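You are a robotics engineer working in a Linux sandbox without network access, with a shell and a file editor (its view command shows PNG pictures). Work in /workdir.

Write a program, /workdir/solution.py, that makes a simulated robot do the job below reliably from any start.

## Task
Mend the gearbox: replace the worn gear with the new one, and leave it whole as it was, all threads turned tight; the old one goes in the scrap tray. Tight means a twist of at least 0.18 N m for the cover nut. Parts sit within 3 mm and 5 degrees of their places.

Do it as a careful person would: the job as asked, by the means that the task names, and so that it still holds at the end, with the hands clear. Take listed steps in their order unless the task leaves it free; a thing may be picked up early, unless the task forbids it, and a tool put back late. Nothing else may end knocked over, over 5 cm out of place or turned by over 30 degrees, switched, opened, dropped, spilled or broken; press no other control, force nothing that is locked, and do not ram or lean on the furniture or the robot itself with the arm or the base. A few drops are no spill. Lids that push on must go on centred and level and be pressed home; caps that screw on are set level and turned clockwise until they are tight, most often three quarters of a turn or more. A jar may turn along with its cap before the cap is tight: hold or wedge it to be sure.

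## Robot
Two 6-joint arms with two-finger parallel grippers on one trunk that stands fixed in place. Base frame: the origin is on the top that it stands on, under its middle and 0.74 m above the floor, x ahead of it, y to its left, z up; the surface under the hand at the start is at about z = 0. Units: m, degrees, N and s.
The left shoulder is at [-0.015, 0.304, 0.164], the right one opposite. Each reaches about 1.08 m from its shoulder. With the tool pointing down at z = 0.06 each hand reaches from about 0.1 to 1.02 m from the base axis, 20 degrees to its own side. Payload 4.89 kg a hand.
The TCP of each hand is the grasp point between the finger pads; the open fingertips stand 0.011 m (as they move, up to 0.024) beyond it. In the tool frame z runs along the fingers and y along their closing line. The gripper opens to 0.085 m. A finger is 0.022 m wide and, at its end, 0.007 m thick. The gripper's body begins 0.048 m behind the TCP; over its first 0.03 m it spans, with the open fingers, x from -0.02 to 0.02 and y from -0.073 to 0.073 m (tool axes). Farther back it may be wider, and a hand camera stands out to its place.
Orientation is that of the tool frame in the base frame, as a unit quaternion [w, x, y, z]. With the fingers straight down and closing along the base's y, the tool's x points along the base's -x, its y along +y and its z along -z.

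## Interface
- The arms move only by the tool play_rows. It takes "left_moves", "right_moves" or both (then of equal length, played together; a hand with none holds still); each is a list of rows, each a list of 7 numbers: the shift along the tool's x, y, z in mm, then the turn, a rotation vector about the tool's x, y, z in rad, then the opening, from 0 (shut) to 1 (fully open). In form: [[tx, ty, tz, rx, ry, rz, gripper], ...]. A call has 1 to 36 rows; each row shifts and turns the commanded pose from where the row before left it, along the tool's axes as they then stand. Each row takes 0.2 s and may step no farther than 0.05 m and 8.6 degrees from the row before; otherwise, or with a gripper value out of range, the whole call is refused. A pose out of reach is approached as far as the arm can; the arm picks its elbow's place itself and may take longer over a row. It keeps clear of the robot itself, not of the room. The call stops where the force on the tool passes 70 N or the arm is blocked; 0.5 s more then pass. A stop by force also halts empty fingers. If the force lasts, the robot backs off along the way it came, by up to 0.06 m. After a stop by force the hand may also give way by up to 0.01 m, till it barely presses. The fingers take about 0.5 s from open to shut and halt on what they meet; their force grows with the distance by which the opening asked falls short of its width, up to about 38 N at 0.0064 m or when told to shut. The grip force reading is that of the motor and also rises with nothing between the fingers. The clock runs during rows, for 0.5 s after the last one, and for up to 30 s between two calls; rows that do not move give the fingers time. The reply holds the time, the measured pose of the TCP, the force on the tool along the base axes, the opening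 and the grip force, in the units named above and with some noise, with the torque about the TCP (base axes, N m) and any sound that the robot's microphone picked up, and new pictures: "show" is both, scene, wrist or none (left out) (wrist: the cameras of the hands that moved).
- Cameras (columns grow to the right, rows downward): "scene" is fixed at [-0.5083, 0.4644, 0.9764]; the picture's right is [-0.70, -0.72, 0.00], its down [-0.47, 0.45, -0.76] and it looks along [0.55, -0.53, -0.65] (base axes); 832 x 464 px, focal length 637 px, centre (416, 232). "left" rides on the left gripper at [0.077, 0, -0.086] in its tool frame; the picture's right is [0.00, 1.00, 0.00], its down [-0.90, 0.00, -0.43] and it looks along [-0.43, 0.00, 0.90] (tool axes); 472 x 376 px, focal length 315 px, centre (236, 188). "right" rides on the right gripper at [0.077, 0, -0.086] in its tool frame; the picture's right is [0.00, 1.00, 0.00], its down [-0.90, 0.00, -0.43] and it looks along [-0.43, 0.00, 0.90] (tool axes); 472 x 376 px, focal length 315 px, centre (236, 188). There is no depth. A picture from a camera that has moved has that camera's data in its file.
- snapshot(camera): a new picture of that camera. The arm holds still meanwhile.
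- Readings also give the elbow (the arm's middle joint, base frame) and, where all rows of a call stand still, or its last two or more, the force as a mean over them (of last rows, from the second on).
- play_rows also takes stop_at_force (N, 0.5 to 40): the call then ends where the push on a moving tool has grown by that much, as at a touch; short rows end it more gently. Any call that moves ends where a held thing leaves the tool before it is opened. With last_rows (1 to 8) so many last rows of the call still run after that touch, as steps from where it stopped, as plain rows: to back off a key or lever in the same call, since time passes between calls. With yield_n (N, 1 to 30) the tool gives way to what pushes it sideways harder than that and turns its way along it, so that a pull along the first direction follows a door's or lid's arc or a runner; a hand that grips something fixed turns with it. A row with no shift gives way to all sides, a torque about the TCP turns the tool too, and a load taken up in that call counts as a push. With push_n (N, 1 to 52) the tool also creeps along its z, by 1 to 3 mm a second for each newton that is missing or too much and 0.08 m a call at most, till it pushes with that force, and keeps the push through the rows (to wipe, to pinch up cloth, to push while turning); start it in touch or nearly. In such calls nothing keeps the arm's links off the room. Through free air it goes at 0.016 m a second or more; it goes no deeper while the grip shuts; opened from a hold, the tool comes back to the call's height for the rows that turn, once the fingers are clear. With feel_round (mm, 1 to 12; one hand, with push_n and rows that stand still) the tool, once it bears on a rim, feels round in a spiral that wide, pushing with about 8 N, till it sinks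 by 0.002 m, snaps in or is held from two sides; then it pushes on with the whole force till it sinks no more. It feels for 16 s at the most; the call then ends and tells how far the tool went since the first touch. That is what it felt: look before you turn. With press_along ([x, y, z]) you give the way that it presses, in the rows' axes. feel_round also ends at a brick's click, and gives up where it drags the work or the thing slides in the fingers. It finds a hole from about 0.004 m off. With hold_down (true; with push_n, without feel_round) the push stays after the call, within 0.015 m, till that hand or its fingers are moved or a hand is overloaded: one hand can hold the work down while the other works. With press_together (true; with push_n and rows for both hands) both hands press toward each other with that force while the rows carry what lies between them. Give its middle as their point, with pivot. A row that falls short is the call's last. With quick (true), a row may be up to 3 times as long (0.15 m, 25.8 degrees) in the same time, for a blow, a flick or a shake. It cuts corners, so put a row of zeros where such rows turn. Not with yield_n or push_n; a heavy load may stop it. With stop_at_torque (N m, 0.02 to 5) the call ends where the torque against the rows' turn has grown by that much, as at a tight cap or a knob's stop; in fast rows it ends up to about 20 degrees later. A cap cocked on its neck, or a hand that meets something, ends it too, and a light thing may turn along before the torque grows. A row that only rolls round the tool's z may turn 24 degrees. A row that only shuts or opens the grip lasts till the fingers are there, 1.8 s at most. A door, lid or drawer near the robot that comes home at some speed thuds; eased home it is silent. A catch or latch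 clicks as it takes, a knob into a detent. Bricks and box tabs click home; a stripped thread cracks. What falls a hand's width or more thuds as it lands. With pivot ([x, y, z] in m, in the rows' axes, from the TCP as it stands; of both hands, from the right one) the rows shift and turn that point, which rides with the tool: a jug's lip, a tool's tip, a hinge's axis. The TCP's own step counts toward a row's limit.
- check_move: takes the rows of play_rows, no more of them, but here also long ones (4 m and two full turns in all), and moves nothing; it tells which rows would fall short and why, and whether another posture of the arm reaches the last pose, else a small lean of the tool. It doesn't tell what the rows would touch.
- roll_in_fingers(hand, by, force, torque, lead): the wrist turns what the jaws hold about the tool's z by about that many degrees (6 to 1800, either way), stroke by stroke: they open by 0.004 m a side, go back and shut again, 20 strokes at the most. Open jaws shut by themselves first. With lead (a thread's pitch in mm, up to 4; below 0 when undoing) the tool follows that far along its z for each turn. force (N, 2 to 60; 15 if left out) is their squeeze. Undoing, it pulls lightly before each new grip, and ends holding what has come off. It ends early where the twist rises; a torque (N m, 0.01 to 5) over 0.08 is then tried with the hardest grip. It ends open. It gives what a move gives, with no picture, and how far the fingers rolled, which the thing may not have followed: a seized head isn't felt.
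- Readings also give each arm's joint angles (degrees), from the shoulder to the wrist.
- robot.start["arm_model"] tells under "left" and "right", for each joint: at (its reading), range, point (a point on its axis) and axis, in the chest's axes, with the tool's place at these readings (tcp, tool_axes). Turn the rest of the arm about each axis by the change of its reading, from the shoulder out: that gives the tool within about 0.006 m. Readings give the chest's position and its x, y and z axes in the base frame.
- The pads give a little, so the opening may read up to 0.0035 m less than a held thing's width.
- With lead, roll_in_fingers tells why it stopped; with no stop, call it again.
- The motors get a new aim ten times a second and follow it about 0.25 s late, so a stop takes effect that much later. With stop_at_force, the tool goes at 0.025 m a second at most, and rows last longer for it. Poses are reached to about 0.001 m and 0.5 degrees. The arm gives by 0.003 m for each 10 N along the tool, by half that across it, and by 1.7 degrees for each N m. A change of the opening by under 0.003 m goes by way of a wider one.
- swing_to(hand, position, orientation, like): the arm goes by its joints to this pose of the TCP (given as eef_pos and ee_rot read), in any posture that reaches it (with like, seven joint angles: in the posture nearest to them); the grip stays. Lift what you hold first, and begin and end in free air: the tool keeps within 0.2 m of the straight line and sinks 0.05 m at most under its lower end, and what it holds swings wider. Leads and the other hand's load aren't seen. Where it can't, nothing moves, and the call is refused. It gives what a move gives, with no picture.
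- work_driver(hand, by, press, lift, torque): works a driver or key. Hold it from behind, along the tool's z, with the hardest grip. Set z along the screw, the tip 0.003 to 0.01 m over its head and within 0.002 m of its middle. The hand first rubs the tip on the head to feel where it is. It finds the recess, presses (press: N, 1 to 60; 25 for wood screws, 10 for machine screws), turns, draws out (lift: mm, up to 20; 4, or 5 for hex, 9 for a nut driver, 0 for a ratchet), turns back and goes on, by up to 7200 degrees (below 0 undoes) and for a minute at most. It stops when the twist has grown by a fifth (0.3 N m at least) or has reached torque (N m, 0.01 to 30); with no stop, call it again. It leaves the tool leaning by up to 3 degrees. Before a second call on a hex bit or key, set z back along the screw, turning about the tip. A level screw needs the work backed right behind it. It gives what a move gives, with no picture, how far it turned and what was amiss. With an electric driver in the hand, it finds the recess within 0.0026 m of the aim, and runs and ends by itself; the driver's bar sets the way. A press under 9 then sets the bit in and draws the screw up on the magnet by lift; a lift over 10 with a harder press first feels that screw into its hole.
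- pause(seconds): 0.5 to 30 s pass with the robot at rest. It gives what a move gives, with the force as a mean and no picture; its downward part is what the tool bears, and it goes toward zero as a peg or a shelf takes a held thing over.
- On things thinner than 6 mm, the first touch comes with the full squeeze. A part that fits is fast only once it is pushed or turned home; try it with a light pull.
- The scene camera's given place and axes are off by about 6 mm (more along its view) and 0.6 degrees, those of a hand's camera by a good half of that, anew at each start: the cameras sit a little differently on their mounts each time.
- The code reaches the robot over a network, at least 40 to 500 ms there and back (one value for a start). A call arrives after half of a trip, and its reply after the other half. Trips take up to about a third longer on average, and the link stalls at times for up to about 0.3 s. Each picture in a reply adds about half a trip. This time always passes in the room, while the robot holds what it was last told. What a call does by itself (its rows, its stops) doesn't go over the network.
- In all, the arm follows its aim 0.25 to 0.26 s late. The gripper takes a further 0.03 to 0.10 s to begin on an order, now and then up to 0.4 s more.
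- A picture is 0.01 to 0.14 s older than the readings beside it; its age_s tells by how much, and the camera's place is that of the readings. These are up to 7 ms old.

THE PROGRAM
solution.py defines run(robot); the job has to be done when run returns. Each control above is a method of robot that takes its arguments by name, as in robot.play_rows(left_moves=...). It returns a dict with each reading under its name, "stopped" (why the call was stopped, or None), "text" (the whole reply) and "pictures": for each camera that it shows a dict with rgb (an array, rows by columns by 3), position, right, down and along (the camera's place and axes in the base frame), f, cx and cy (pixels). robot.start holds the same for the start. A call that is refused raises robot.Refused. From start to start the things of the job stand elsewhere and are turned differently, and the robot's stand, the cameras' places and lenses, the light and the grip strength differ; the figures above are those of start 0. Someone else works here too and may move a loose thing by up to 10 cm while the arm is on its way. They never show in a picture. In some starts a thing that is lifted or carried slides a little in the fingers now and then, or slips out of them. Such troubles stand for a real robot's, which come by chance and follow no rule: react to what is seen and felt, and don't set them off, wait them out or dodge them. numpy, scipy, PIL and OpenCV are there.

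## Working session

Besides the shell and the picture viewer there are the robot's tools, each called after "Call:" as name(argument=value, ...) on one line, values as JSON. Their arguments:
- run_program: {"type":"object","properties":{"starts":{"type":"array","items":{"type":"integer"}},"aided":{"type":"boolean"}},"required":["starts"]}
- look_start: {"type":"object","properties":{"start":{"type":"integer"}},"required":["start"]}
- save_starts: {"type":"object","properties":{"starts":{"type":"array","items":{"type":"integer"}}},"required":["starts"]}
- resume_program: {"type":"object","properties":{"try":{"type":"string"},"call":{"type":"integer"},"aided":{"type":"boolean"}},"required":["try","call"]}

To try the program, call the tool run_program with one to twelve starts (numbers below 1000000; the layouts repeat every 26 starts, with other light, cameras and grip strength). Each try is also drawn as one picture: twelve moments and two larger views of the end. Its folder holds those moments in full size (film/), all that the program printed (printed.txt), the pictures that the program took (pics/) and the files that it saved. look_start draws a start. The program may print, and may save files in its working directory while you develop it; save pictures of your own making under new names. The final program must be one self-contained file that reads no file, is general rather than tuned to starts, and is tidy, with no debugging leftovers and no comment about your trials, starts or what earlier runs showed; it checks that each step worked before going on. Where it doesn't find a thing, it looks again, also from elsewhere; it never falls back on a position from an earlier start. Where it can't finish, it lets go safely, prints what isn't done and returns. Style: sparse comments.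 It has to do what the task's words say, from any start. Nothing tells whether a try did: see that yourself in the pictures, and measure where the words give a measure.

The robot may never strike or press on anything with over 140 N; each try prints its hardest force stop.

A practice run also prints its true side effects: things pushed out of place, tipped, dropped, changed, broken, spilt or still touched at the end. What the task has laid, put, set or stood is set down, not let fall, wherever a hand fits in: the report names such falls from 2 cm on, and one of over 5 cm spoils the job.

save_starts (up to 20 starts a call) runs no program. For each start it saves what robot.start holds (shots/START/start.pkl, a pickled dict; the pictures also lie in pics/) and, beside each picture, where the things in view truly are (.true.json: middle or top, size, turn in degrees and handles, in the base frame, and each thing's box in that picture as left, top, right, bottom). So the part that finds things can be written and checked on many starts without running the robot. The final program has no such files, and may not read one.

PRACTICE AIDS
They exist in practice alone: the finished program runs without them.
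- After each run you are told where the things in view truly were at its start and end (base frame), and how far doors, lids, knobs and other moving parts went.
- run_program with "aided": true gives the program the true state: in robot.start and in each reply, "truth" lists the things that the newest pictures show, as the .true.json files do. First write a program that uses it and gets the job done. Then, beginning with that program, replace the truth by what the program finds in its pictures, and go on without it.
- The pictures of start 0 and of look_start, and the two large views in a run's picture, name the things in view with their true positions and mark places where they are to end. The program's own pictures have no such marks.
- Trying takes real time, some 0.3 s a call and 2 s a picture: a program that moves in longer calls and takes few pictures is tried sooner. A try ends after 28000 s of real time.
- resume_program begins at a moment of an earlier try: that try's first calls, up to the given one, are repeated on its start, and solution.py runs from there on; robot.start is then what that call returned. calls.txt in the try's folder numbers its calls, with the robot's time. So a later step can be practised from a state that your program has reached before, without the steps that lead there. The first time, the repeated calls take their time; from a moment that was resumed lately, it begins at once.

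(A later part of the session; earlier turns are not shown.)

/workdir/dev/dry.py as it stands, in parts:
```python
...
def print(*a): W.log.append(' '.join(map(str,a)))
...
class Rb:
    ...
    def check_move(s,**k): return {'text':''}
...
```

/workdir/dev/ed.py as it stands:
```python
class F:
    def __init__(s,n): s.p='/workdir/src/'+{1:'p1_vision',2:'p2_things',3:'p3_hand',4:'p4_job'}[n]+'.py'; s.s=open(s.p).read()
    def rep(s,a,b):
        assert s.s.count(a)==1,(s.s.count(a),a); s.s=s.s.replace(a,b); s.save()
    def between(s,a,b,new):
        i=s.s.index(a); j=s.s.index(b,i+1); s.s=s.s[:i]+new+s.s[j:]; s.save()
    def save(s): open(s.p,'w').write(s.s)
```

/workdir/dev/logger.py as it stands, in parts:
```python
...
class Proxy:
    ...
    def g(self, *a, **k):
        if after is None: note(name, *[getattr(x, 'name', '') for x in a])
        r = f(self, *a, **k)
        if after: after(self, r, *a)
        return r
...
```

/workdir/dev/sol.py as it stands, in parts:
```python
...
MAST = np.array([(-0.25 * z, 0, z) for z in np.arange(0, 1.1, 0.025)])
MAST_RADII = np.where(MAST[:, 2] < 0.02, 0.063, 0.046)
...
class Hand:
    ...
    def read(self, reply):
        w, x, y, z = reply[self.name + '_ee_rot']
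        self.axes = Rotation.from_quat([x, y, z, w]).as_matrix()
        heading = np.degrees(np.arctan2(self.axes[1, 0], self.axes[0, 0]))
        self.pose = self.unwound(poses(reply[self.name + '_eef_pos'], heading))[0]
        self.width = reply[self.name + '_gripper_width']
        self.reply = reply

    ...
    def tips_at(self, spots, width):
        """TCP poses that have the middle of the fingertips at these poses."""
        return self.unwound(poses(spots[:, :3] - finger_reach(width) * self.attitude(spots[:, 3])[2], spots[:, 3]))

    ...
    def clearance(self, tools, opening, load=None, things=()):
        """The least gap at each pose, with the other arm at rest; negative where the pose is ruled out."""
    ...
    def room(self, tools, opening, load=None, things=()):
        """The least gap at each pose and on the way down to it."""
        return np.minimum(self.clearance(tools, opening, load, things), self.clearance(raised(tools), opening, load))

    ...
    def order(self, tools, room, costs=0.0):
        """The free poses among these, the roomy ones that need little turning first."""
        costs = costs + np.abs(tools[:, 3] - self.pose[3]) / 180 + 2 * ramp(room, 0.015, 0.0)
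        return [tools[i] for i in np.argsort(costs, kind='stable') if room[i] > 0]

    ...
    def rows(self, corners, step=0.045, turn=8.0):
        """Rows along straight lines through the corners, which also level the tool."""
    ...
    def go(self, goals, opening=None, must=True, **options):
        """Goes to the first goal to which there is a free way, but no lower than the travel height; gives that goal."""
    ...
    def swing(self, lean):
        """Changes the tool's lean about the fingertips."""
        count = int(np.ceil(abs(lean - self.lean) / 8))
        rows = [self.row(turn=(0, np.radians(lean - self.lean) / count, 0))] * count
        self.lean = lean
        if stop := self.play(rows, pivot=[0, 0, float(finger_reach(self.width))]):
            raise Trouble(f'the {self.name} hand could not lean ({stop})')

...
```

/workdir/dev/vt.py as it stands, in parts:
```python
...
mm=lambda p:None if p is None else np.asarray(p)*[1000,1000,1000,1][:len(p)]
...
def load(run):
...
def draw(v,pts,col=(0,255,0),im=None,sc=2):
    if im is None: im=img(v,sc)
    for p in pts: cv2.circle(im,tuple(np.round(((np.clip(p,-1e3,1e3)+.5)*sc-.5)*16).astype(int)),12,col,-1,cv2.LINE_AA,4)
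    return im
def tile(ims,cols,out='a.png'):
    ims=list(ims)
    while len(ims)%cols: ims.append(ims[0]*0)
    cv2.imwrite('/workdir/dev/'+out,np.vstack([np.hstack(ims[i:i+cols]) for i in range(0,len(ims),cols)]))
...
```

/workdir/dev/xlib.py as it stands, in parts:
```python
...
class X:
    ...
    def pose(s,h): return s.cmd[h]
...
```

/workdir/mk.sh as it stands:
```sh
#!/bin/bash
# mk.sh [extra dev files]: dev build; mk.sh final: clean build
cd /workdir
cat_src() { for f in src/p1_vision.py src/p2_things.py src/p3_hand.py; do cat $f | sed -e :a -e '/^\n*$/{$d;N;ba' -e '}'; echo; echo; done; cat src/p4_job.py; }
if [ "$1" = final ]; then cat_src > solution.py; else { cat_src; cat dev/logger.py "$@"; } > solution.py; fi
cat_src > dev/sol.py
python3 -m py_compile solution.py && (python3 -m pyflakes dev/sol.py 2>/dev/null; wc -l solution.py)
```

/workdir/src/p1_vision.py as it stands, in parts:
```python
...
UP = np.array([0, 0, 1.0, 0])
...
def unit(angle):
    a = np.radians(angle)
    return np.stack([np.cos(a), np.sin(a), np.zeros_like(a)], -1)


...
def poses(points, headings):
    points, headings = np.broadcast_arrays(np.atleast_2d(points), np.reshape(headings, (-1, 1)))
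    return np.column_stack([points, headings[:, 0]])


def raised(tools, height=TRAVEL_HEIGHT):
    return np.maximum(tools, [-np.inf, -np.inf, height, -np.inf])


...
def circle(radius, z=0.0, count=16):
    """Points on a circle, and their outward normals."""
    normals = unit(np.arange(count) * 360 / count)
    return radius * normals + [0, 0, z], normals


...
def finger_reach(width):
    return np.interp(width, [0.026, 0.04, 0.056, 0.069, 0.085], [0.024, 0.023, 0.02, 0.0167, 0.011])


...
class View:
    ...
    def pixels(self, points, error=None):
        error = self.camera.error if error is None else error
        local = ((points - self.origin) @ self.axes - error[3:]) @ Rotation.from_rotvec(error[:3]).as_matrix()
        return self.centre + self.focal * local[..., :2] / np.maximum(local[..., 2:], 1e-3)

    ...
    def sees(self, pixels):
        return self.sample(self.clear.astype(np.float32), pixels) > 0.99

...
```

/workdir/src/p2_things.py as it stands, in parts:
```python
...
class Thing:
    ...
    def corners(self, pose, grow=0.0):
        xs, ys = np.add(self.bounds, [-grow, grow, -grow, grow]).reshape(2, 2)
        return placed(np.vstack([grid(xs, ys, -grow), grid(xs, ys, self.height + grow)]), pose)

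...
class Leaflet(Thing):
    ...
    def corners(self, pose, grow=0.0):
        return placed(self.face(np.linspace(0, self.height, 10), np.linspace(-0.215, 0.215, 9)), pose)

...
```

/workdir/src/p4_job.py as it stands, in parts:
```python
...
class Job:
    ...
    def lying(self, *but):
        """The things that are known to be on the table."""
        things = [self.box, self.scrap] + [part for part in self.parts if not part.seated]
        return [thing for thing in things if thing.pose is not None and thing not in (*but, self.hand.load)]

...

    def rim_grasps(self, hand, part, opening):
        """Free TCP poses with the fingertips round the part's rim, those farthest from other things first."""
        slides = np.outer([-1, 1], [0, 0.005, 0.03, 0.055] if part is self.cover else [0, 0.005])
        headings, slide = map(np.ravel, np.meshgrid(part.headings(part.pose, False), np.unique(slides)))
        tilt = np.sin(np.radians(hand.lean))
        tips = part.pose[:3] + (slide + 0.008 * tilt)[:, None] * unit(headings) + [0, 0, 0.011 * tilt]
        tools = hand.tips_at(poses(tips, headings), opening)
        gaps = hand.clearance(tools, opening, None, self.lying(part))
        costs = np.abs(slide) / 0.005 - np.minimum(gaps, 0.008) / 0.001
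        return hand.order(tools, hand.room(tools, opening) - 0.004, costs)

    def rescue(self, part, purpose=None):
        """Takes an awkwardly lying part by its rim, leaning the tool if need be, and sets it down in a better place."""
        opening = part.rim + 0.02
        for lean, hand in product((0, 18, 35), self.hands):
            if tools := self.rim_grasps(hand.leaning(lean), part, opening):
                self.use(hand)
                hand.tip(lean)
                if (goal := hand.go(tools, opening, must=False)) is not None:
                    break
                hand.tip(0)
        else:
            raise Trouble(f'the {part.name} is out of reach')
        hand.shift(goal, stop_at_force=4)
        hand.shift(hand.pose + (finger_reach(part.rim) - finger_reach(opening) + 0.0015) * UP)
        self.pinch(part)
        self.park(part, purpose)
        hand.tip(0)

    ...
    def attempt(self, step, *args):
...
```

View /workdir/dev/a.png

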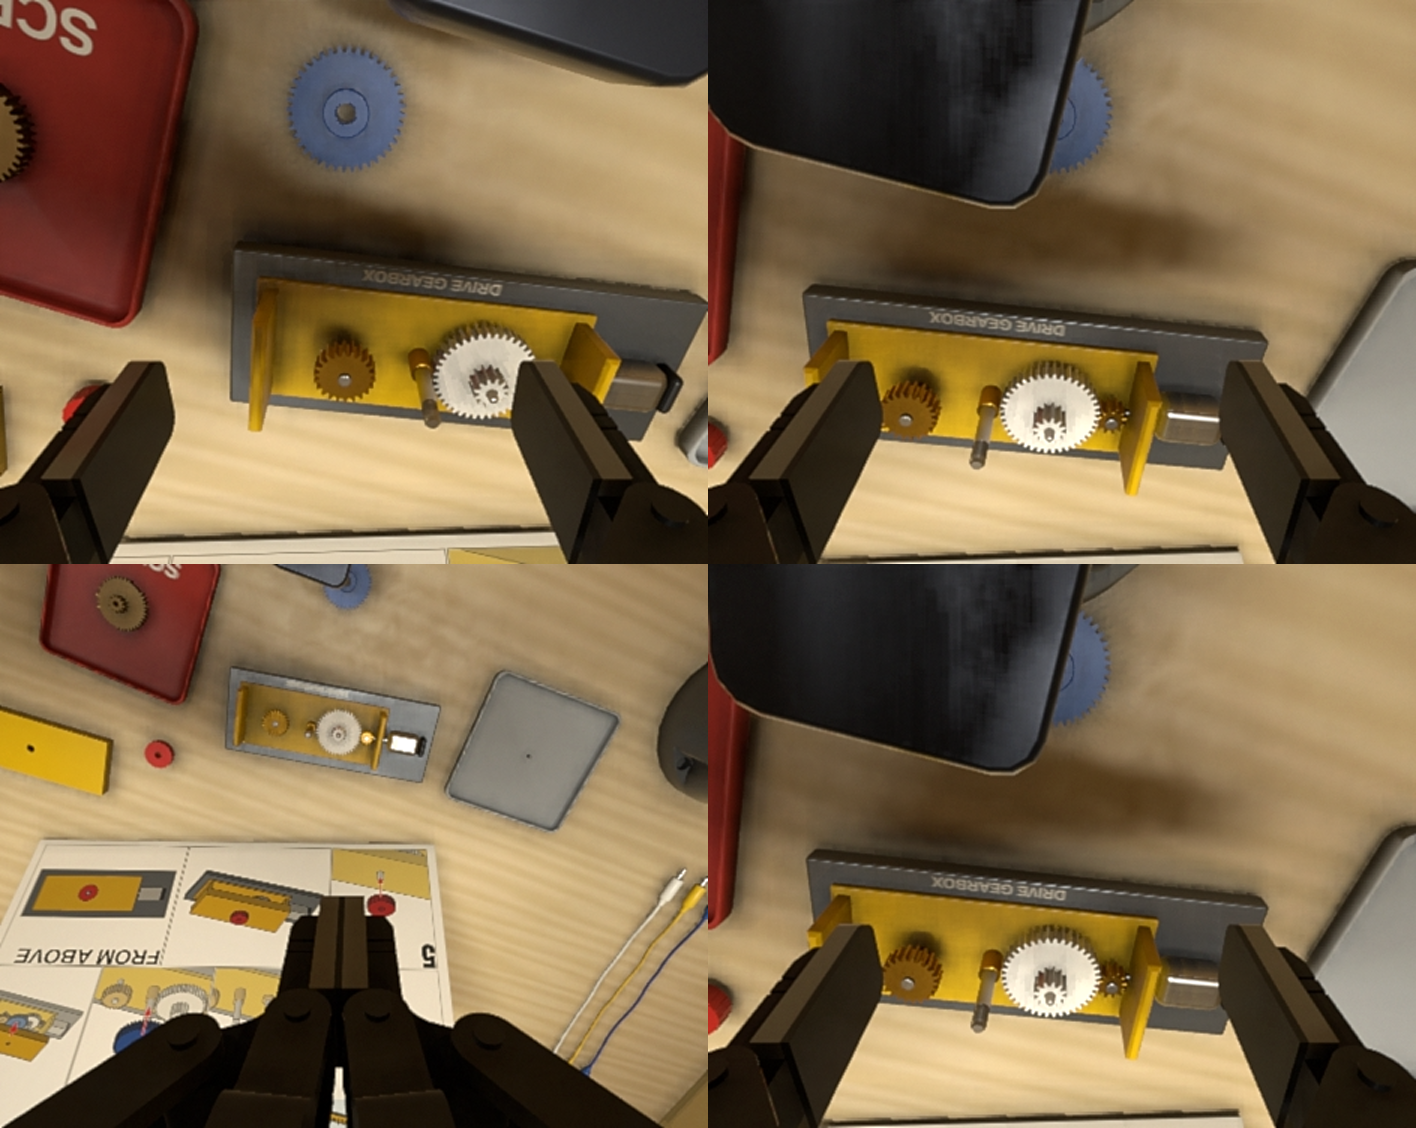

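```bash
cd /workdir; python3 - <<'E'
exec(open('/workdir/dev/vt.py').read())
ims=[]
for run in ('035_start232','035_start240'):
    d,V=load(run)
    sc=[]
    for v in V:
        px=v.pixels(np.array([[0.0,0,0]]))
        if v.sees(px)[0] and 40<px[0,0]<430 and 40<px[0,1]<330: sc.append(v)
    print(run,[(v.n,mm(v.e['tool'])) for v in sc])
    for v in sc[:3]:
        im=draw(v,v.pixels(circle(0.063,0,48)[0]))
        im=draw(v,v.pixels(circle(0.046,0,48)[0]),(0,0,255),im)
        p=(v.pixels(np.array([[0.0,0,0]]))[0]*2).astype(int)
        im=cv2.copyMakeBorder(im,250,250,250,250,cv2.BORDER_CONSTANT)[p[1]:p[1]+500,p[0]:p[0]+500]
        ims.append(im)
tile(ims,3)
E
```

```text
035_start232 [(7, array([160.5, -59.9, 381.1,  -0.1])), (9, array([160.5, -59.9, 379.7,  90. ])), (13, array([160.6, -58.6, 379.5, 270.3])), (19, array([129.2, -30. , 220.6,  17.9])), (21, array([127.4,   8.3, 139.2,  17.9])), (27, array([159.5,  59.1, 378.4,  89.9])), (31, array([159.5,  60.6, 380.3, 270.2])), (33, array([160.4,  59.6, 380.8, 360. ])), (35, array([127.2,  21.8, 139.6, 368.9])), (37, array([126.5,  33.9, 220.1, 356.4]))]
035_start240 [(7, array([160.3, -55.8, 380.1,  -0.2])), (9, array([160.3, -61.6, 381.8,  90.2])), (13, array([159.7, -59.1, 379.4, 270.1])), (19, array([111.1, -31.6, 221.5,   9.8])), (21, array([106.7,   6.5, 139.8,   9.8])), (27, array([156.8,  61.1, 378.2,  90. ])), (31, array([160.9,  59.7, 380.1, 269.7])), (33, array([159.1,  60.8, 379.3, 360.3])), (35, array([107.9,   6.5, 141.2, 368.3])), (37, array([107.1,  32.2, 219.4, 342.5])), (111, array([100.2,  17.4, 139.7, 367.8])), (364, array([104.3,  14.4, 142.2, 367.8]))]
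```

View /workdir/dev/a.png

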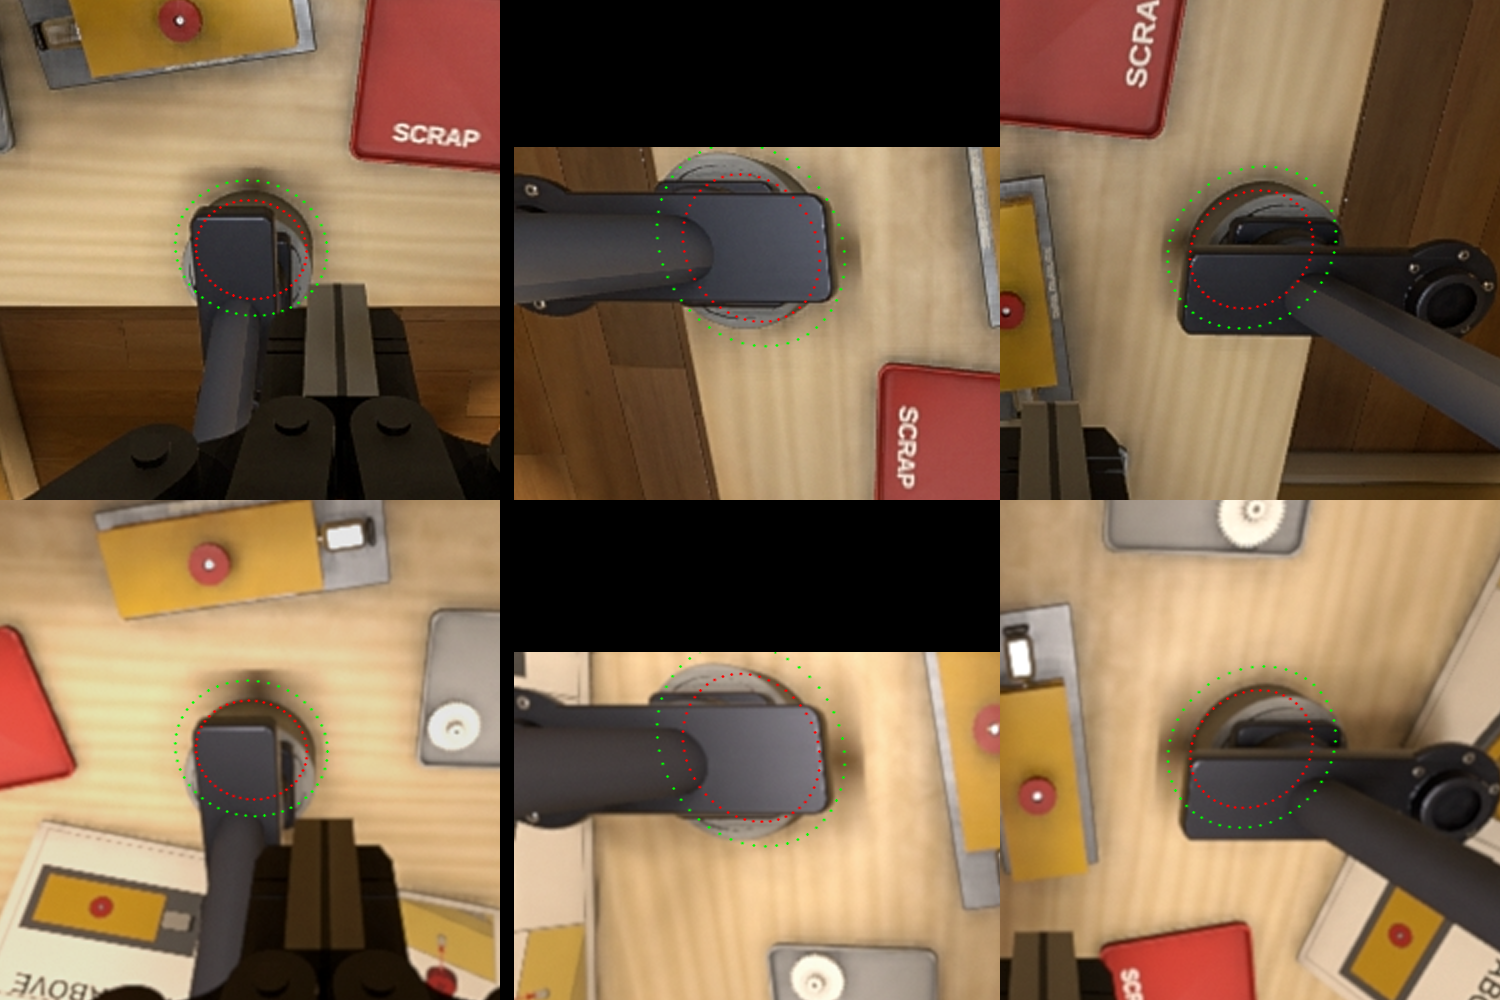

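```bash
cd /workdir; python3 - <<'E'
exec(open('/workdir/dev/vt.py').read())
ims=[]
import glob
for s in (0,6,24,7,13,3):
    st=pickle.load(open(f'shots/{s}/start.pkl','rb')); P=st['pictures']['scene']
    A=np.column_stack([P['right'],P['down'],P['along']])
    def px(p):
        l=(np.atleast_2d(p)-P['position'])@A; return np.array([P['cx'],P['cy']])+P['f']*l[:,:2]/l[:,2:]
    c=px([0,0,0.03])[0].astype(int); print(s,P['position'],c)
    im=cv2.copyMakeBorder(P['rgb'][:,:,::-1].copy(),60,60,60,60,cv2.BORDER_CONSTANT)[c[1]:c[1]+120,c[0]:c[0]+120]
    ims.append(cv2.resize(im,None,fx=4,fy=4,interpolation=cv2.INTER_CUBIC))
tile(ims,3)
d,V=load('035_start232')
ims=[]
for v in V:
    if v.n in (19,21,35,37,248,256):
        im=draw(v,v.pixels(circle(0.063,0,48)[0]))
        im=draw(v,v.pixels(circle(0.046,0,48)[0]),(0,0,255),im)
        ims.append(cv2.resize(im,None,fx=.6,fy=.6))
tile(ims,3,'b.png')
E
```

```text
0 [-0.5  0.5  1. ] [404 385]
6 [ 0.3 -0.   1.1] [406 155]
24 [-0.1  0.   0.8] [433 346]
7 [0.6 0.4 0.9] [475 262]
13 [0.6 0.5 0.9] [504 271]
3 [-0.1  0.   0.8] [419 316]
```

View /workdir/dev/a.png

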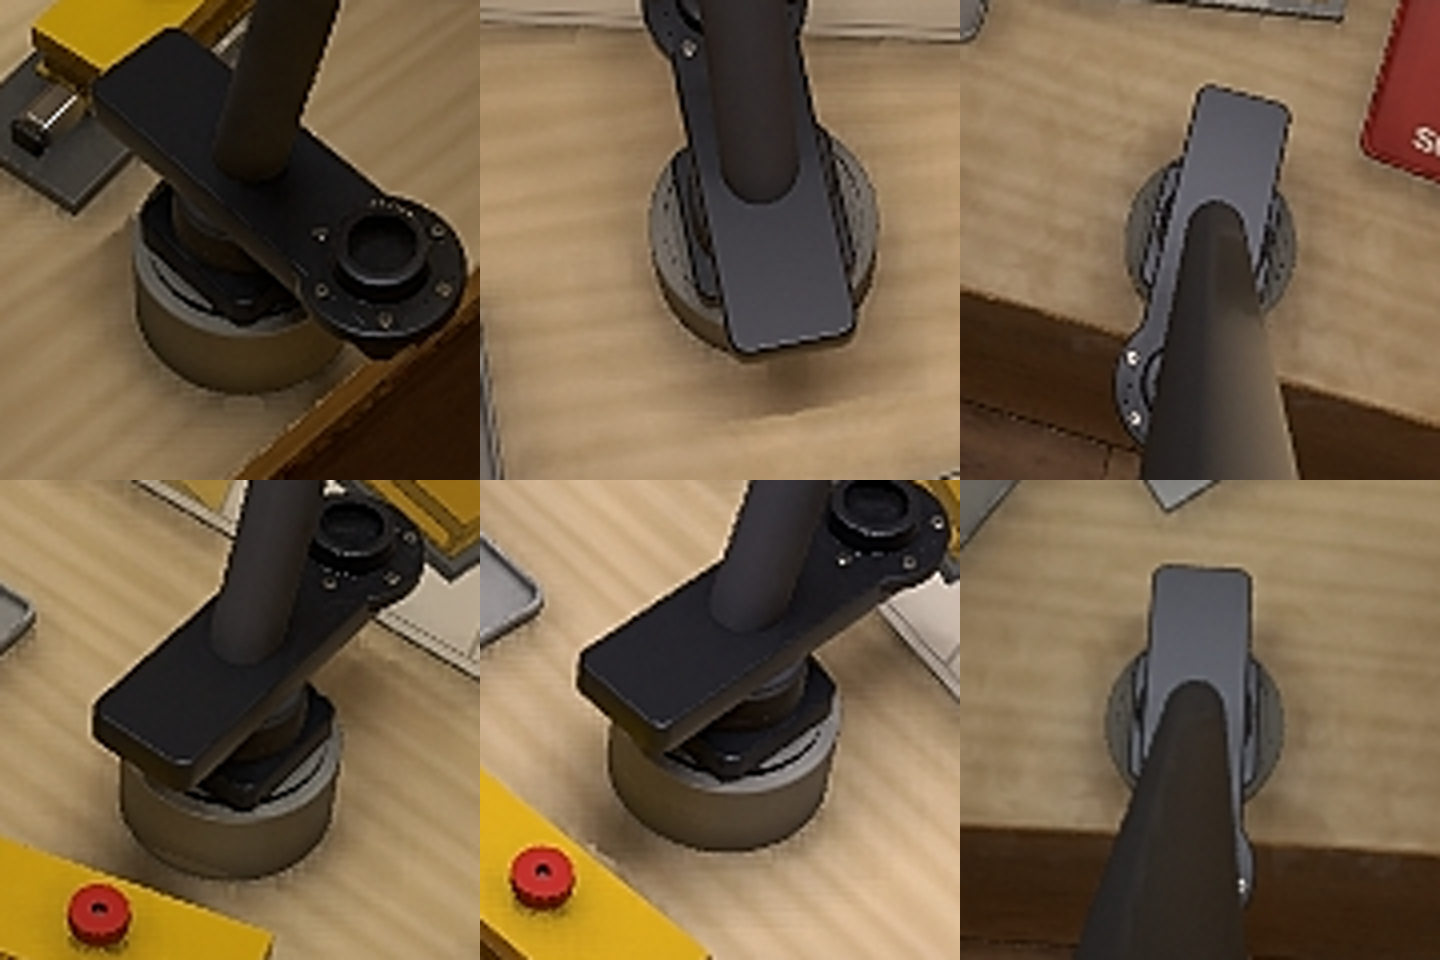

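View /workdir/dev/b.png

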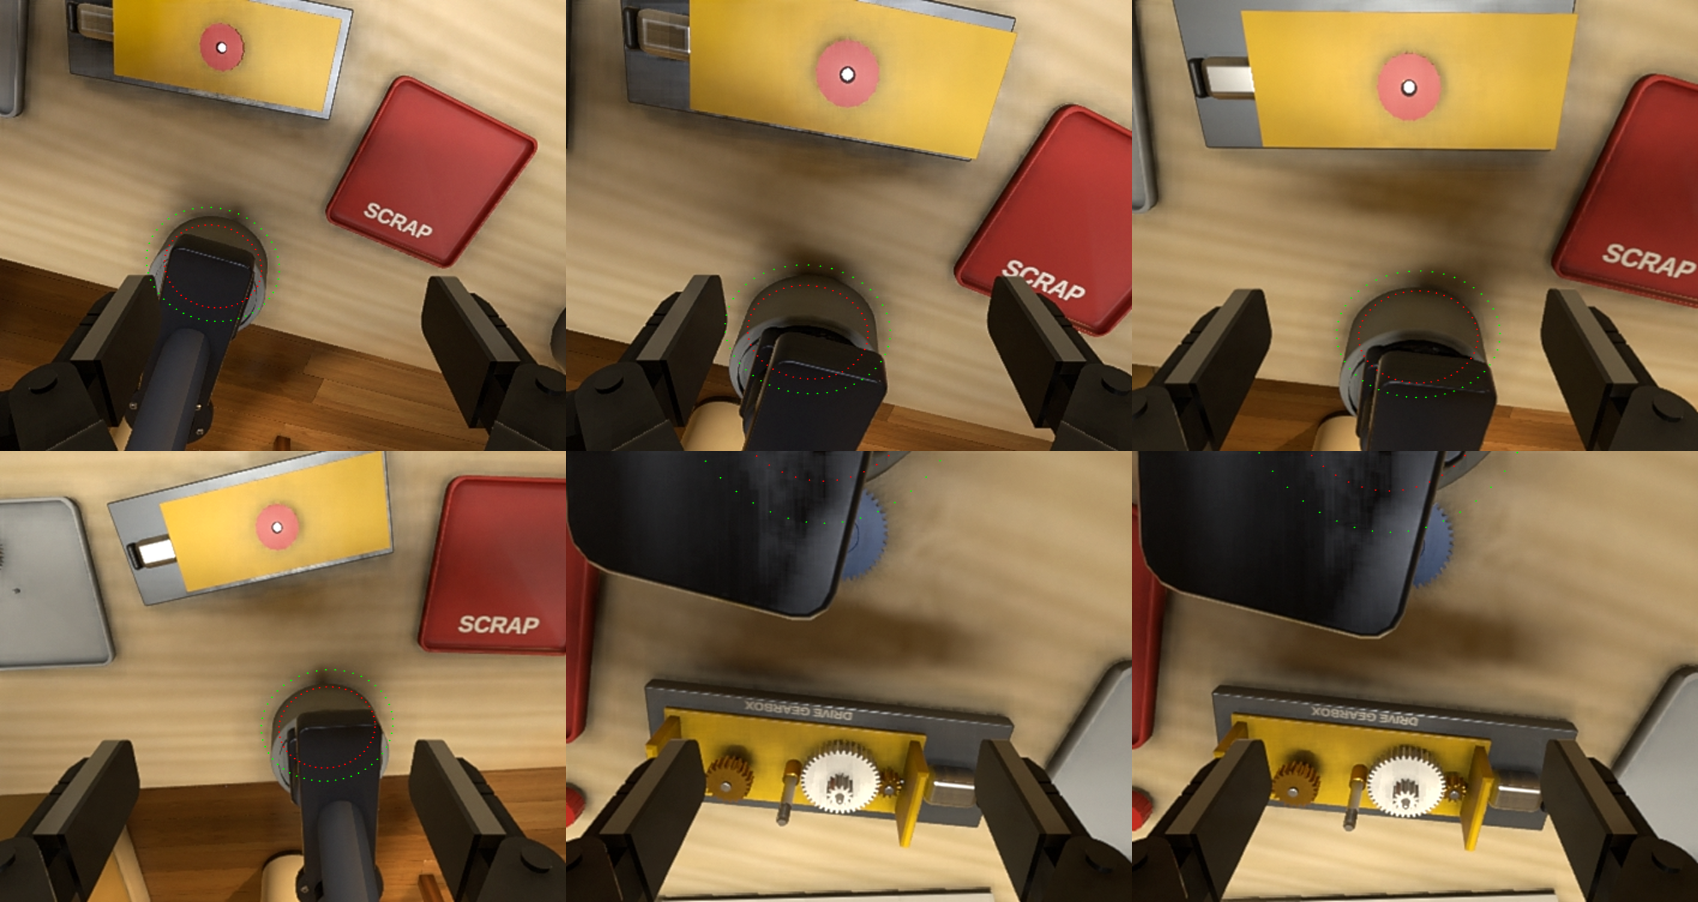

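```bash
cd /workdir; grep -l -i 'mast' dev/*.py | xargs ls -la | head; grep -h 'MAST' dev/src_019/p3_hand.py dev/src_021/p3_hand.py dev/src_023/p3_hand.py dev/src_027/p3_hand.py; grep -h 'check ' runs/*/trace.txt | cut -d' ' -f6- | sed 's/[0-9.]\+/N/g' | sort | uniq -c | sort -rn | head -12 | cut -c1-260; grep -h LEAN runs/*/trace.txt | head
```

```text
-rw-r--r-- 1 agent agent 63441 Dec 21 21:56 dev/final_025.py
-rw-r--r-- 1 agent agent 69257 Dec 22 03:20 dev/sol.py
-rw-r--r-- 1 agent agent  1833 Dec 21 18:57 dev/t25.py
-rw-r--r-- 1 agent agent  1051 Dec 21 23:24 dev/t44.py
-rw-r--r-- 1 agent agent   484 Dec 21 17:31 dev/t9.py
MAST = np.array([(-0.25 * z, 0, z) for z in np.arange(0, 1.1, 0.025)])
MAST_RADII = np.where(MAST[:, 2] < 0.02, 0.063, 0.046)
        fixed, fixed_radii = np.vstack([other[0], MAST]), np.r_[other_radii + 0.015, MAST_RADII]
MAST = np.array([(-0.25 * z, 0, z) for z in np.arange(0, 1.1, 0.025)])
MAST_RADII = np.where(MAST[:, 2] < 0.02, 0.063, 0.046)
        fixed, fixed_radii = np.vstack([other[0], MAST]), np.r_[other_radii + 0.015, MAST_RADII]
MAST = np.array([(-0.25 * z, 0, z) for z in np.arange(0, 1.1, 0.025)])
MAST_RADII = np.where(MAST[:, 2] < 0.02, 0.063, 0.046)
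        fixed, fixed_radii = np.vstack([other[0], MAST]), np.r_[other_radii + 0.015, MAST_RADII]
MAST = np.array([(-0.25 * z, 0, z) for z in np.arange(0, 1.1, 0.025)])
MAST_RADII = np.where(MAST[:, 2] < 0.02, 0.063, 0.046)
        fixed, fixed_radii = np.vstack([other[0], MAST]), np.r_[other_radii + 0.015, MAST_RADII]
     39 left hand would fall short: row N (row N: the arm would meet the robot's body; short by N m and N degrees; no clear posture reaches the last pose from here; it does with the tool turned by [-N
      2 right hand would fall short: row N (row N: the arm would meet the other arm; short by N m and N degrees; no clear posture reaches the last pose from here; it does with the tool turned by [N, N
      1 right hand would fall short: row N (row N: the arm would meet the other arm; short by N m and N degrees; no clear posture reaches the last pose from here; it does with the tool turned by [N, 
!! LEAN 225 the right forearm leant on something, up to 70 N | hardest press of base, trunk or arm so far: 70 N | stops so far: 1 | 
!! LEAN 232 the right forearm leant on something, up to 5 N | hardest press of base, trunk or arm so far: 70 N | stops so far: 1
```

```bash
cd /workdir; for f in dev/e[1-9].py; do echo "== $f"; grep -n -i 'check_move' $f | head -3 | cut -c1-200; done; cat dev/dry.py
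```

```text
== dev/e1.py
26:            try: print(az2,z,len(rows),robot.check_move(right_moves=rows)['text'])
== dev/e2.py
== dev/e3.py
== dev/e4.py
== dev/e5.py
== dev/e6.py
16:        t=robot.check_move(**{h+'_moves':rows[:36]})['text']
== dev/e7.py
== dev/e8.py
== dev/e9.py
"""Kinematic dry run of the planner: dry.py FIRST LAST [p_move p_drop]"""
import sys
exec(open('/workdir/dev/vt.py').read())
from multiprocessing import Pool
import builtins, traceback
LAY=pickle.load(open('/workdir/dev/lay2.pkl','rb'))
PM,PD=(map(float,sys.argv[3:5]) if len(sys.argv)>4 else (.15,.05))
W=types.SimpleNamespace()
def print(*a): W.log.append(' '.join(map(str,a)))
def spot_free(part,c):
    j=W.j; rim=frame(part.bounds,0,0) if part is j.cover else circle(part.bounds[1])[0]; pts=placed(np.vstack([rim,[0,0,0]]),c)
    if not W.table[tuple(np.clip(np.round((c[:2]-[MAP_X[0],MAP_Y[0]])/MAP_STEP).astype(int),0,[len(MAP_X)-1,len(MAP_Y)-1]))]: return False
    if np.hypot(*pts[:,:2].T).min()<.06 or min(np.hypot(*(pts[:,:2]-h.base[:2]).T).min() for h in j.hands)<.085: return False
    for t in (j.leaflet,j.box,j.scrap,*j.parts):
        if t is not part and not (t in j.parts and W.seated[t.name]):
            t2=copy.copy(t); t2.pose=W.pose[t.name]
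            if t2.distance(pts).min()<.001: return False
    return True
def scatter(part,c,lo,hi):
    for k in range(300):
        p=np.r_[c[:2]+W.rng.uniform(lo,hi+k*.0003)*unit(W.rng.uniform(0,360))[:2],0,c[3]+W.rng.uniform(-25,25)]
        if spot_free(part,p): W.pose[part.name]=p; return
class Rb:
    Refused=KeyError
    def __init__(s,st): s.start=st; s.L=dict(st); s.rows=0
    def check_move(s,**k): return {'text':''}
    def play_rows(s,**k):
        n='left' if 'left_moves' in k else 'right'; L=s.L=dict(s.L); q=L[n+'_ee_rot']; R=Rotation.from_quat([*q[1:],q[0]]); p=np.array(L[n+'_eef_pos']); h=next(h for h in W.j.hands if h.name==n)
        T=[]; rows=k[n+'_moves']; assert 1<=len(rows)<=36; drop=W.rng.integers(len(rows)) if W.held and len(rows)>5 and p[2]<.3 and W.rng.random()<PD else -1
        for i,r in enumerate(rows):
            assert np.linalg.norm(r[:3])<=50.01 and (np.linalg.norm(r[3:6])<=.15 or np.abs(r[3:5]).max()==0),r
            p=p+R.apply(np.array(r[:3])/1e3); R=R*Rotation.from_rotvec(r[3:6]); s.rows+=1; M=R.as_matrix(); T.append(np.r_[p,np.degrees(np.arctan2(M[1,0],M[0,0]))])
            if i==drop and p[2]>.06: scatter(W.held,T[-1],0,.04); print('drop',W.held.name,mm(W.pose[W.held.name])); W.held=None; break
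        w=r[6]*.085
        if w==0 and not W.held and p[2]<.095:
            for part in W.j.parts[::-1]:
                if apart(p,W.pose[part.name])<(.08 if part is W.j.cover and W.rim else .03 if W.rim else .012) and part is W.want: W.held=part; W.seated[part.name]=False; W.turn=W.pose[part.name][3]-T[-1][3]; W.off=(W.pose[part.name][:3]-p)@unit(T[-1][3])
        if W.held and w>0:
            W.pose[W.held.name]=np.r_[(p+W.off*unit(T[-1][3]))[:2],0,T[-1][3]+W.turn]; W.seated[W.held.name]=apart(p,W.held.seat_pose(W.j.box))<.004; W.held=None
        L[n+'_gripper_width']=W.held.width-.001 if W.held else w; L[n+'_eef_pos']=p; q=R.as_quat(); L[n+'_ee_rot']=[q[3],*q[:3]]; L['stopped']=None; L[n+'_force']=[0,0,0]
        if h.lean==0:
            C,r,_=h.body(np.array(T),L[n+'_gripper_width']); t2=copy.copy(W.j.leaflet); t2.pose=W.pose['leaflet']; G=(t2.distance(C)-r)[:,2:]
            if G.min()<W.gap and W.j.leaflet.pose is not None: W.gap=G.min(); W.where=(n,mm(T[G.min(1).argmin()]),G.min(0).argmin()+2,[f.name for f in traceback.extract_stack() if f.filename=='<string>'][2:])
        return L
class V:
    def __init__(s,h): s.heading=h.pose[3]
    def hide(s,c): pass
Hand.view=lambda h:V(h)
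Camera.learn_wood=lambda c,v:None
def top_view(*a): return W.bare.astype(float),np.ones(W.bare.shape)
def spot(t,views,span=.43,near=False,least=.6):
    p=W.pose[t.name]
    if near and apart(p,t.pose)>span: return False
    t.pose=p*[1,1,0,1]+W.rng.normal(0,1,4)*[.003,.003,0,.6]; t.score=.9; return True
def measure(t,view):
    p=W.pose[t.name]
    if apart(p,t.pose)>.06: return False
    t.pose=p*[1,1,0,1]+W.rng.normal(0,1,4)*[.0004,.0004,0,.3]; return True
for c in (Thing,Cover): c.spot=spot
for c in (Thing,Tray,Gear,Cover,Nut): c.measure=measure
for c in (Nut,Cover,Gear): c.in_seat=lambda t,v,b:W.seated[t.name]
def fit_outline(v,o,p,*a,**k): return W.pose['gearbox'].copy(),1
def settle(h,lowest,*a,**k): h.shift(np.r_[h.pose[:2],lowest+.006,h.pose[3]]); return True
Hand.settle=settle
def strokes(j):
    lo,hi=j.hand.stroke(j.nut.opening); W.stroke=min(W.stroke,hi-lo); j.hand.roll(W.rng.choice([lo,hi])-j.hand.pose[3])
Job.unscrew=Job.start_thread=strokes
def tighten(j,nut):
    j.approach(nut,None); j.hand.lower(np.r_[nut.pose[:3]+[0,0,nut.hold+.009],j.hand.pose[3]]); strokes(j); j.locate(j.box)
Job.tighten=tighten; Job.upright=lambda j,p:True
_g,_r,_b=Job.grasp,Job.rescue,Hand.back_out
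def grasp(j,part):
    W.want=part; W.rim=False
    if not part.seated and W.rng.random()<PM and part.name not in W.moved:
        W.moved.add(part.name); scatter(part,W.pose[part.name],.03,.1); print('moved',part.name,mm(W.pose[part.name]))
    _g(j,part)
def rescue(j,part,*a,**k): W.want=part; W.rim=True; print('rescue',part.name); _r(j,part,*a,**k)
def back_out(h):
    r=_b(h)
    if r: print('backed out')
    return r
Job.grasp,Job.rescue,Hand.back_out=grasp,rescue,back_out
def one(seed):
    rng=np.random.default_rng(seed); s=seed%26; st,tr,bare=LAY[s][rng.integers(len(LAY[s]))]
    rb=Rb(st); j=Job(rb); vars(W).update(j=j,rng=rng,bare=bare,table=grey_closing(bare,36),log=[],held=None,want=None,rim=False,gap=1,stroke=999,moved=set())
    W.pose={t.name:tpose(t,tr) for t in (j.leaflet,j.box,j.scrap,j.new)}; W.seated={p.name:p.seated for p in j.parts}
    j.box.pose=W.pose['gearbox']
    for p in j.parts[:4]: W.pose[p.name]=p.seat_pose(j.box)
    j.box.pose=None
    if rng.random()<.6:
        for h in j.hands: h.span=abs(h.base[1])+.088
    if rng.random()<.4:
        gr=j.get_ready; j.get_ready=lambda:(gr(),j.use(j.hand.other))
    try: j.run()
    except Exception: print(traceback.format_exc()[-600:])
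    return seed,'mended' in W.log[-1],W.gap,W.stroke,rb.rows,W.log,W.where
if __name__=='__main__':
    with Pool(2) as p: R=p.map(one,range(int(sys.argv[1]),int(sys.argv[2])),1)
    P=builtins.print; pickle.dump(R,open('/tmp/dry.pkl','wb'))
    P('ok',sum(r[1] for r in R),'of',len(R),'least gaps',np.sort([r[2]*1e3 for r in R])[:6],'strokes',np.sort([r[3] for r in R])[:4],'rows',np.percentile([r[4] for r in R],[50,100]),
      *[f'{k}: {sum(k in l for r in R for l in r[5])}' for k in ('moved','drop','rescue','backed','no free','out of reach')])
    for r in sorted(R,key=lambda r:r[2])[:4]: P('gap %.0f'%(r[2]*1e3),r[0],r[0]%26,*r[6])
    for r in [r for r in R if not r[1]][:12]:
        P(r[0],r[0]%26,' | '.join(l[:60 if 'Traceback' not in l and 'File' not in l else 700] for i,l in enumerate(r[5]) if l not in r[5][max(i-2,0):i] and 'Not done' not in l)[-520:])
```

```bash
cd /workdir; cat > dev/m7.py <<'E'
# probe the trunk with check_move
def main(job):
    job.attempt(job.get_ready); rb = job.hand.robot.r; R = []
    for k in range(2):
        hand = job.hand
        for lean in (0, 18, 35, 50):
            hand.go(hand.way_to_rest[:1]); hand.swing(lean) if lean else None
            for az, off in ((0, 0), (35, 0), (-35, 0), (0, 90), (0, 180), (70, 0), (-70, 0), (0, 45), (0,-45)) if lean == 0 else ((0, 0), (35, 0), (-35, 0), (70, 0), (-70, 0)):
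                def tool(r): return hand.tips_at(poses(r * unit(az) + [0, 0, 0.011 * np.sin(np.radians(lean))], az + 180 + off), 0.062)[0]
                def ok(r):
                    hand.opening = 0.062; g = tool(r); far = np.r_[tool(0.2)[:3], g[3]]
                    t = rb.check_move(**{hand.name + '_moves': hand.rows([raised(far, 0.3), far, g], 1.0, 60)})['text']
                    return 'fall short' not in t
                lo, hi = 0.0, 0.16
                if ok(hi):
                    for _ in range(6):
                        m = (lo + hi) / 2
                        if ok(m): hi = m
                        else: lo = m
                else: hi = -1
                rs = np.arange(0.2, 0, -0.002); c = hand.clearance(np.array([tool(r) for r in rs]), 0.062)
                R.append('%s lean%d az%d off%d robot %.0f model %.0f' % (hand.name[0], lean, az, off, hi * 1000, rs[max(np.argmax(c < 0) - 1, 0)] * 1000))
            if lean: hand.swing(0)
        break
    print('\n'.join(R))
E
./mk.sh dev/m7.py
```

```text
1578 solution.py
```

Call:
run_program(starts=[232], aided=true)

```text
start 232: the program ran to its end; ended at 63 s after 157 calls; force stops 0; side effects: none; picture: runs/036_start232/film.png
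truly, at the start (base frame, m): gearbox housing middle [0.183, 0.049, 0.029], turned -82.0 degrees; new gear middle [0.182, 0.26, 0.013], turned -7.0 degrees; gearbox cover middle [0.185, 0.031, 0.04], turned -82.0 degrees; cover nut middle [0.185, 0.031, 0.054], turned -82.0 degrees; scrap tray top [0.138, -0.149, 0.004], turned -95.0 degrees; white jack plug middle [0.538, 0.461, 0.006], turned -90.0 degrees; gearbox leaflet middle [0.421, 0.017, 0.133], turned -73.0 degrees; yellow jack plug middle [0.538, 0.491, 0.006], turned -90.0 degrees; white patch lead middle [0.385, 0.46, 0.003]; blue jack plug middle [0.538, 0.521, 0.006], turned -90.0 degrees; yellow patch lead middle [0.385, 0.49, 0.003]; blue patch lead middle [0.385, 0.52, 0.003]; white jack plug middle [0.232, 0.461, 0.006], turned -90.0 degrees; yellow jack plug middle [0.232, 0.491, 0.006], turned -90.0 degrees; blue jack plug middle [0.232, 0.521, 0.006], turned -90.0 degrees
truly, at the end (base frame, m): gearbox housing middle [0.183, 0.049, 0.029], turned -82.0 degrees; new gear middle [0.182, 0.26, 0.013], turned -7.0 degrees; gearbox cover middle [0.185, 0.031, 0.04], turned -82.0 degrees; cover nut middle [0.185, 0.031, 0.054], turned -82.0 degrees; scrap tray top [0.138, -0.149, 0.004], turned -95.0 degrees; gearbox leaflet middle [0.421, 0.017, 0.133], turned -73.0 degrees
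l lean0 az0 off0 robot 108 model 114
l lean0 az35 off0 robot 115 model 116
l lean0 az-35 off0 robot 115 model 116
l lean0 az0 off90 robot 112 model 110
l lean0 az0 off180 robot 73 model 78
l lean0 az70 off0 robot -1000 model 200
l lean0 az-70 off0 robot 138 model 138
l lean0 az0 off45 robot 90 model 96
l lean0 az0 off-45 robot 90 model 96
l lean18 az0 off0 robot 62 model 68
l lean18 az35 off0 robot 62 model 72
l lean18 az-35 off0 robot 65 model 72
l lean18 az70 off0 robot -1000 model 200
l lean18 az-70 off0 robot 68 model 82
l lean35 az0 off0 robot 42 model 60
l lean35 az35 off0 robot 42 model 118
l lean35 az-35 off0 robot 45 model 60
l lean35 az70 off0 robot -1000 model 200
l lean35 az-70 off0 robot 45 model 200
l lean50 az0 off0 robot 38 model 58
l lean50 az35 off0 robot 38 model 98
l lean50 az-35 off0 robot 40 model 58
l lean50 az70 off0 robot -1000 model 200
l lean50 az-70 off0 robot -1000 model 200
clock 63.3 calls 19 cpu 2
```

```bash
cd /workdir; cat dev/mkres.py dev/mr.py | cut -c1-400 | head -40; python3 - <<'E'
exec(open('dev/ed.py').read())
f=F(3)
f.rep('''MAST_RADII = np.where(MAST[:, 2] < 0.02, 0.063, 0.046)
UPPER_ARM, FOREARM = 0.425, 0.392
''','''MAST_RADIUS, UPPER_ARM, FOREARM = 0.046, 0.425, 0.392
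''')
f.rep("np.r_[other_radii + 0.015, MAST_RADII]","np.r_[other_radii + 0.015, [MAST_RADIUS] * len(MAST)]")
f=F(4)
f.between("    def rim_grasps(","    def rescue(",'''    def rim_grasps(self, hand, part, opening):
        """Free TCP poses with the fingertips round the part's rim, those farthest from other things first."""
        slides = np.outer([-1, 1], [0, 0.003, 0.03, 0.055] if part is self.cover else [0, 0.003])
        headings, slide = map(np.ravel, np.meshgrid(part.headings(part.pose, False), np.unique(slides)))
        # Leaning fingertips grip with their lower corners.
        ahead, height = 0.007 * np.sign(hand.lean), 0.011 * np.sin(np.radians(hand.lean))
        tips = part.pose[:3] + (slide + ahead)[:, None] * unit(headings) + [0, 0, height]
        tools = hand.tips_at(poses(tips, headings), opening)
        gaps = hand.clearance(tools, opening, None, self.lying(part))
        costs = np.abs(slide) / 0.003 - np.minimum(gaps, 0.008) / 0.001
        return hand.order(tools, hand.room(tools, opening) - 0.004, costs)

''')
f.rep("finger_reach(opening) + 0.0015) * UP)","finger_reach(opening) + 0.0005) * UP)")
E
./mk.sh
```

```text
"""mkres.py RUN CALL: writes dev/mr.py, which resumes with the job state of the step that this call is in."""
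import sys,pickle,base64,zlib
run,call=sys.argv[1],int(sys.argv[2])
d=pickle.load(open(f'/workdir/runs/{run}/log.pkl','rb'))
k=max(i for i,s in enumerate(d['states']) if s[0]<=call)
blob=base64.b64encode(zlib.compress(pickle.dumps((k,d['states'][k][3],{x:d['start'][x] for x in ('arm_model','chest position')})))).decode()
open('/workdir/dev/mr.py','w').write(f'''
import base64 as _b, zlib as _z
_K, _ST, _S0 = _pk.loads(_z.decompress(_b.b64decode("{blob}")))
_init = Job.__init__
def __init(self, rb):
    rb.start = {{**_S0, **rb.start}}; rb.n = {call}; _init(self, rb)
Job.__init__ = __init
def main(j):
    st = _ST
    j.hands.sort(key=lambda h: h.pose[2]); j.bare = st['bare']; j.undone = st['undone']
    for h in j.hands:
        vars(h.camera).update(st['cams'][h.name]); h.span = st['opening'][h.name][1]; h.resting = h.pose[2] > .6
    for t in (j.leaflet, j.box, j.scrap, *j.parts):
        t.pose, se = st['things'][t.name]
        if se is not None: t.seated = se
    if 'prepare' in globals(): prepare(j)
    att, n = Job.attempt, [0]
    def attempt(self, step, *a):
        n[0] += 1
        if n[0] > _K + globals().get('STEPS', 99): raise SystemError('enough')
        if n[0] > _K: return att(self, step, *a)
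    Job.attempt = attempt
    j.run()
''')
print(k,d['states'][k][:3])

import base64 as _b, zlib as _z
_K, _ST, _S0 = _pk.loads(_z.decompress(_b.b64decode("eJztnXt009YdxyXypnTr4bBQOmhTRlnIOggd3aHJFnn1VnWkpG1YKTBY6thK5M6xjS2PpAUOXZfXEOPQKBtsrCNLe8Y4jD7oM6UohNKzsZGFRyEtXXlk/NHDNuh6Qul2WCfLlizJsnRlXynROf79gRXp3u/v8/vpd6+ubGNtyO1u9yO8VResY0rpvEDIQ4SYVdxmro9ooBg6L+RtJCmGoHPrXSGCoYv9kaZgy9w6dyBEzG2K+CivKxRytTD0pLoQ4Q74w1Qo4qaYLq4n35KhC/yeWJMuphppZZxoPdPO1DKl1Wg1Xf1SG0MW0XkeqiVIRDtNqJ/PdHbEjufQ6FqmpqZm0We
_init = Job.__init__
def __init(self, rb):
    rb.start = {**_S0, **rb.start}; rb.n = 230; _init(self, rb)
Job.__init__ = __init
def main(j):
    st = _ST
1553 solution.py
```

```bash
cd /workdir; python3 dev/mkres.py 035_start232 230; cat > dev/mx.py <<'E'
STEPS = 1
def prepare(j): j.idler.pose = np.array([.067, .027, 0, 0])
E
./mk.sh dev/mr.py dev/mx.py
```

```text
7 (193, 'put_on', ['idler'])
1578 solution.py
```

Call:
resume_program(try="035_start232", call=230, aided=true)

```text
start 232: the program ran to its end; ended at 1223 s after 263 calls; force stops 0; side effects: none; picture: runs/037_start232/film.png
truly, at the start (base frame, m): gearbox housing middle [0.183, 0.049, 0.029], turned -82.0 degrees; new gear middle [0.182, 0.26, 0.013], turned -7.0 degrees; gearbox cover middle [0.185, 0.031, 0.04], turned -82.0 degrees; cover nut middle [0.185, 0.031, 0.054], turned -82.0 degrees; scrap tray top [0.138, -0.149, 0.004], turned -95.0 degrees; white jack plug middle [0.538, 0.461, 0.006], turned -90.0 degrees; gearbox leaflet middle [0.421, 0.017, 0.133], turned -73.0 degrees; yellow jack plug middle [0.538, 0.491, 0.006], turned -90.0 degrees; white patch lead middle [0.385, 0.46, 0.003]; blue jack plug middle [0.538, 0.521, 0.006], turned -90.0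 degrees; yellow patch lead middle [0.385, 0.49, 0.003]; blue patch lead middle [0.385, 0.52, 0.003]; white jack plug middle [0.232, 0.461, 0.006], turned -90.0 degrees; yellow jack plug middle [0.232, 0.491, 0.006], turned -90.0 degrees; blue jack plug middle [0.232, 0.521, 0.006], turned -90.0 degrees
truly, at the end (base frame, m): gearbox housing middle [0.183, 0.047, 0.029], turned -81.0 degrees; new gear middle [0.097, 0.059, 0.009], turned 29.0 degrees; idler gear middle [0.04, -0.012, 0.007], turned 30.0 degrees; gearbox cover middle [0.289, -0.22, 0.008], turned -90.0 degrees; cover nut middle [0.259, -0.104, 0.007], turned -61.0 degrees; worn gear middle [0.138, -0.153, 0.013], turned -76.0 degrees; scrap tray top [0.138, -0.149, 0.004], turned -95.0 degrees
Trouble: the idler is not to be found.
Trouble: the idler is not to be found.
Trouble: the idler is not to be found.
Trouble: the idler is not to be found.
Trouble: the idler is not to be found.
Trouble: the idler is not to be found.
Not done: put on the idler; put on the cover; put on the cover nut; tighten the cover nut.
clock 1222.8 calls 493 cpu 208
```

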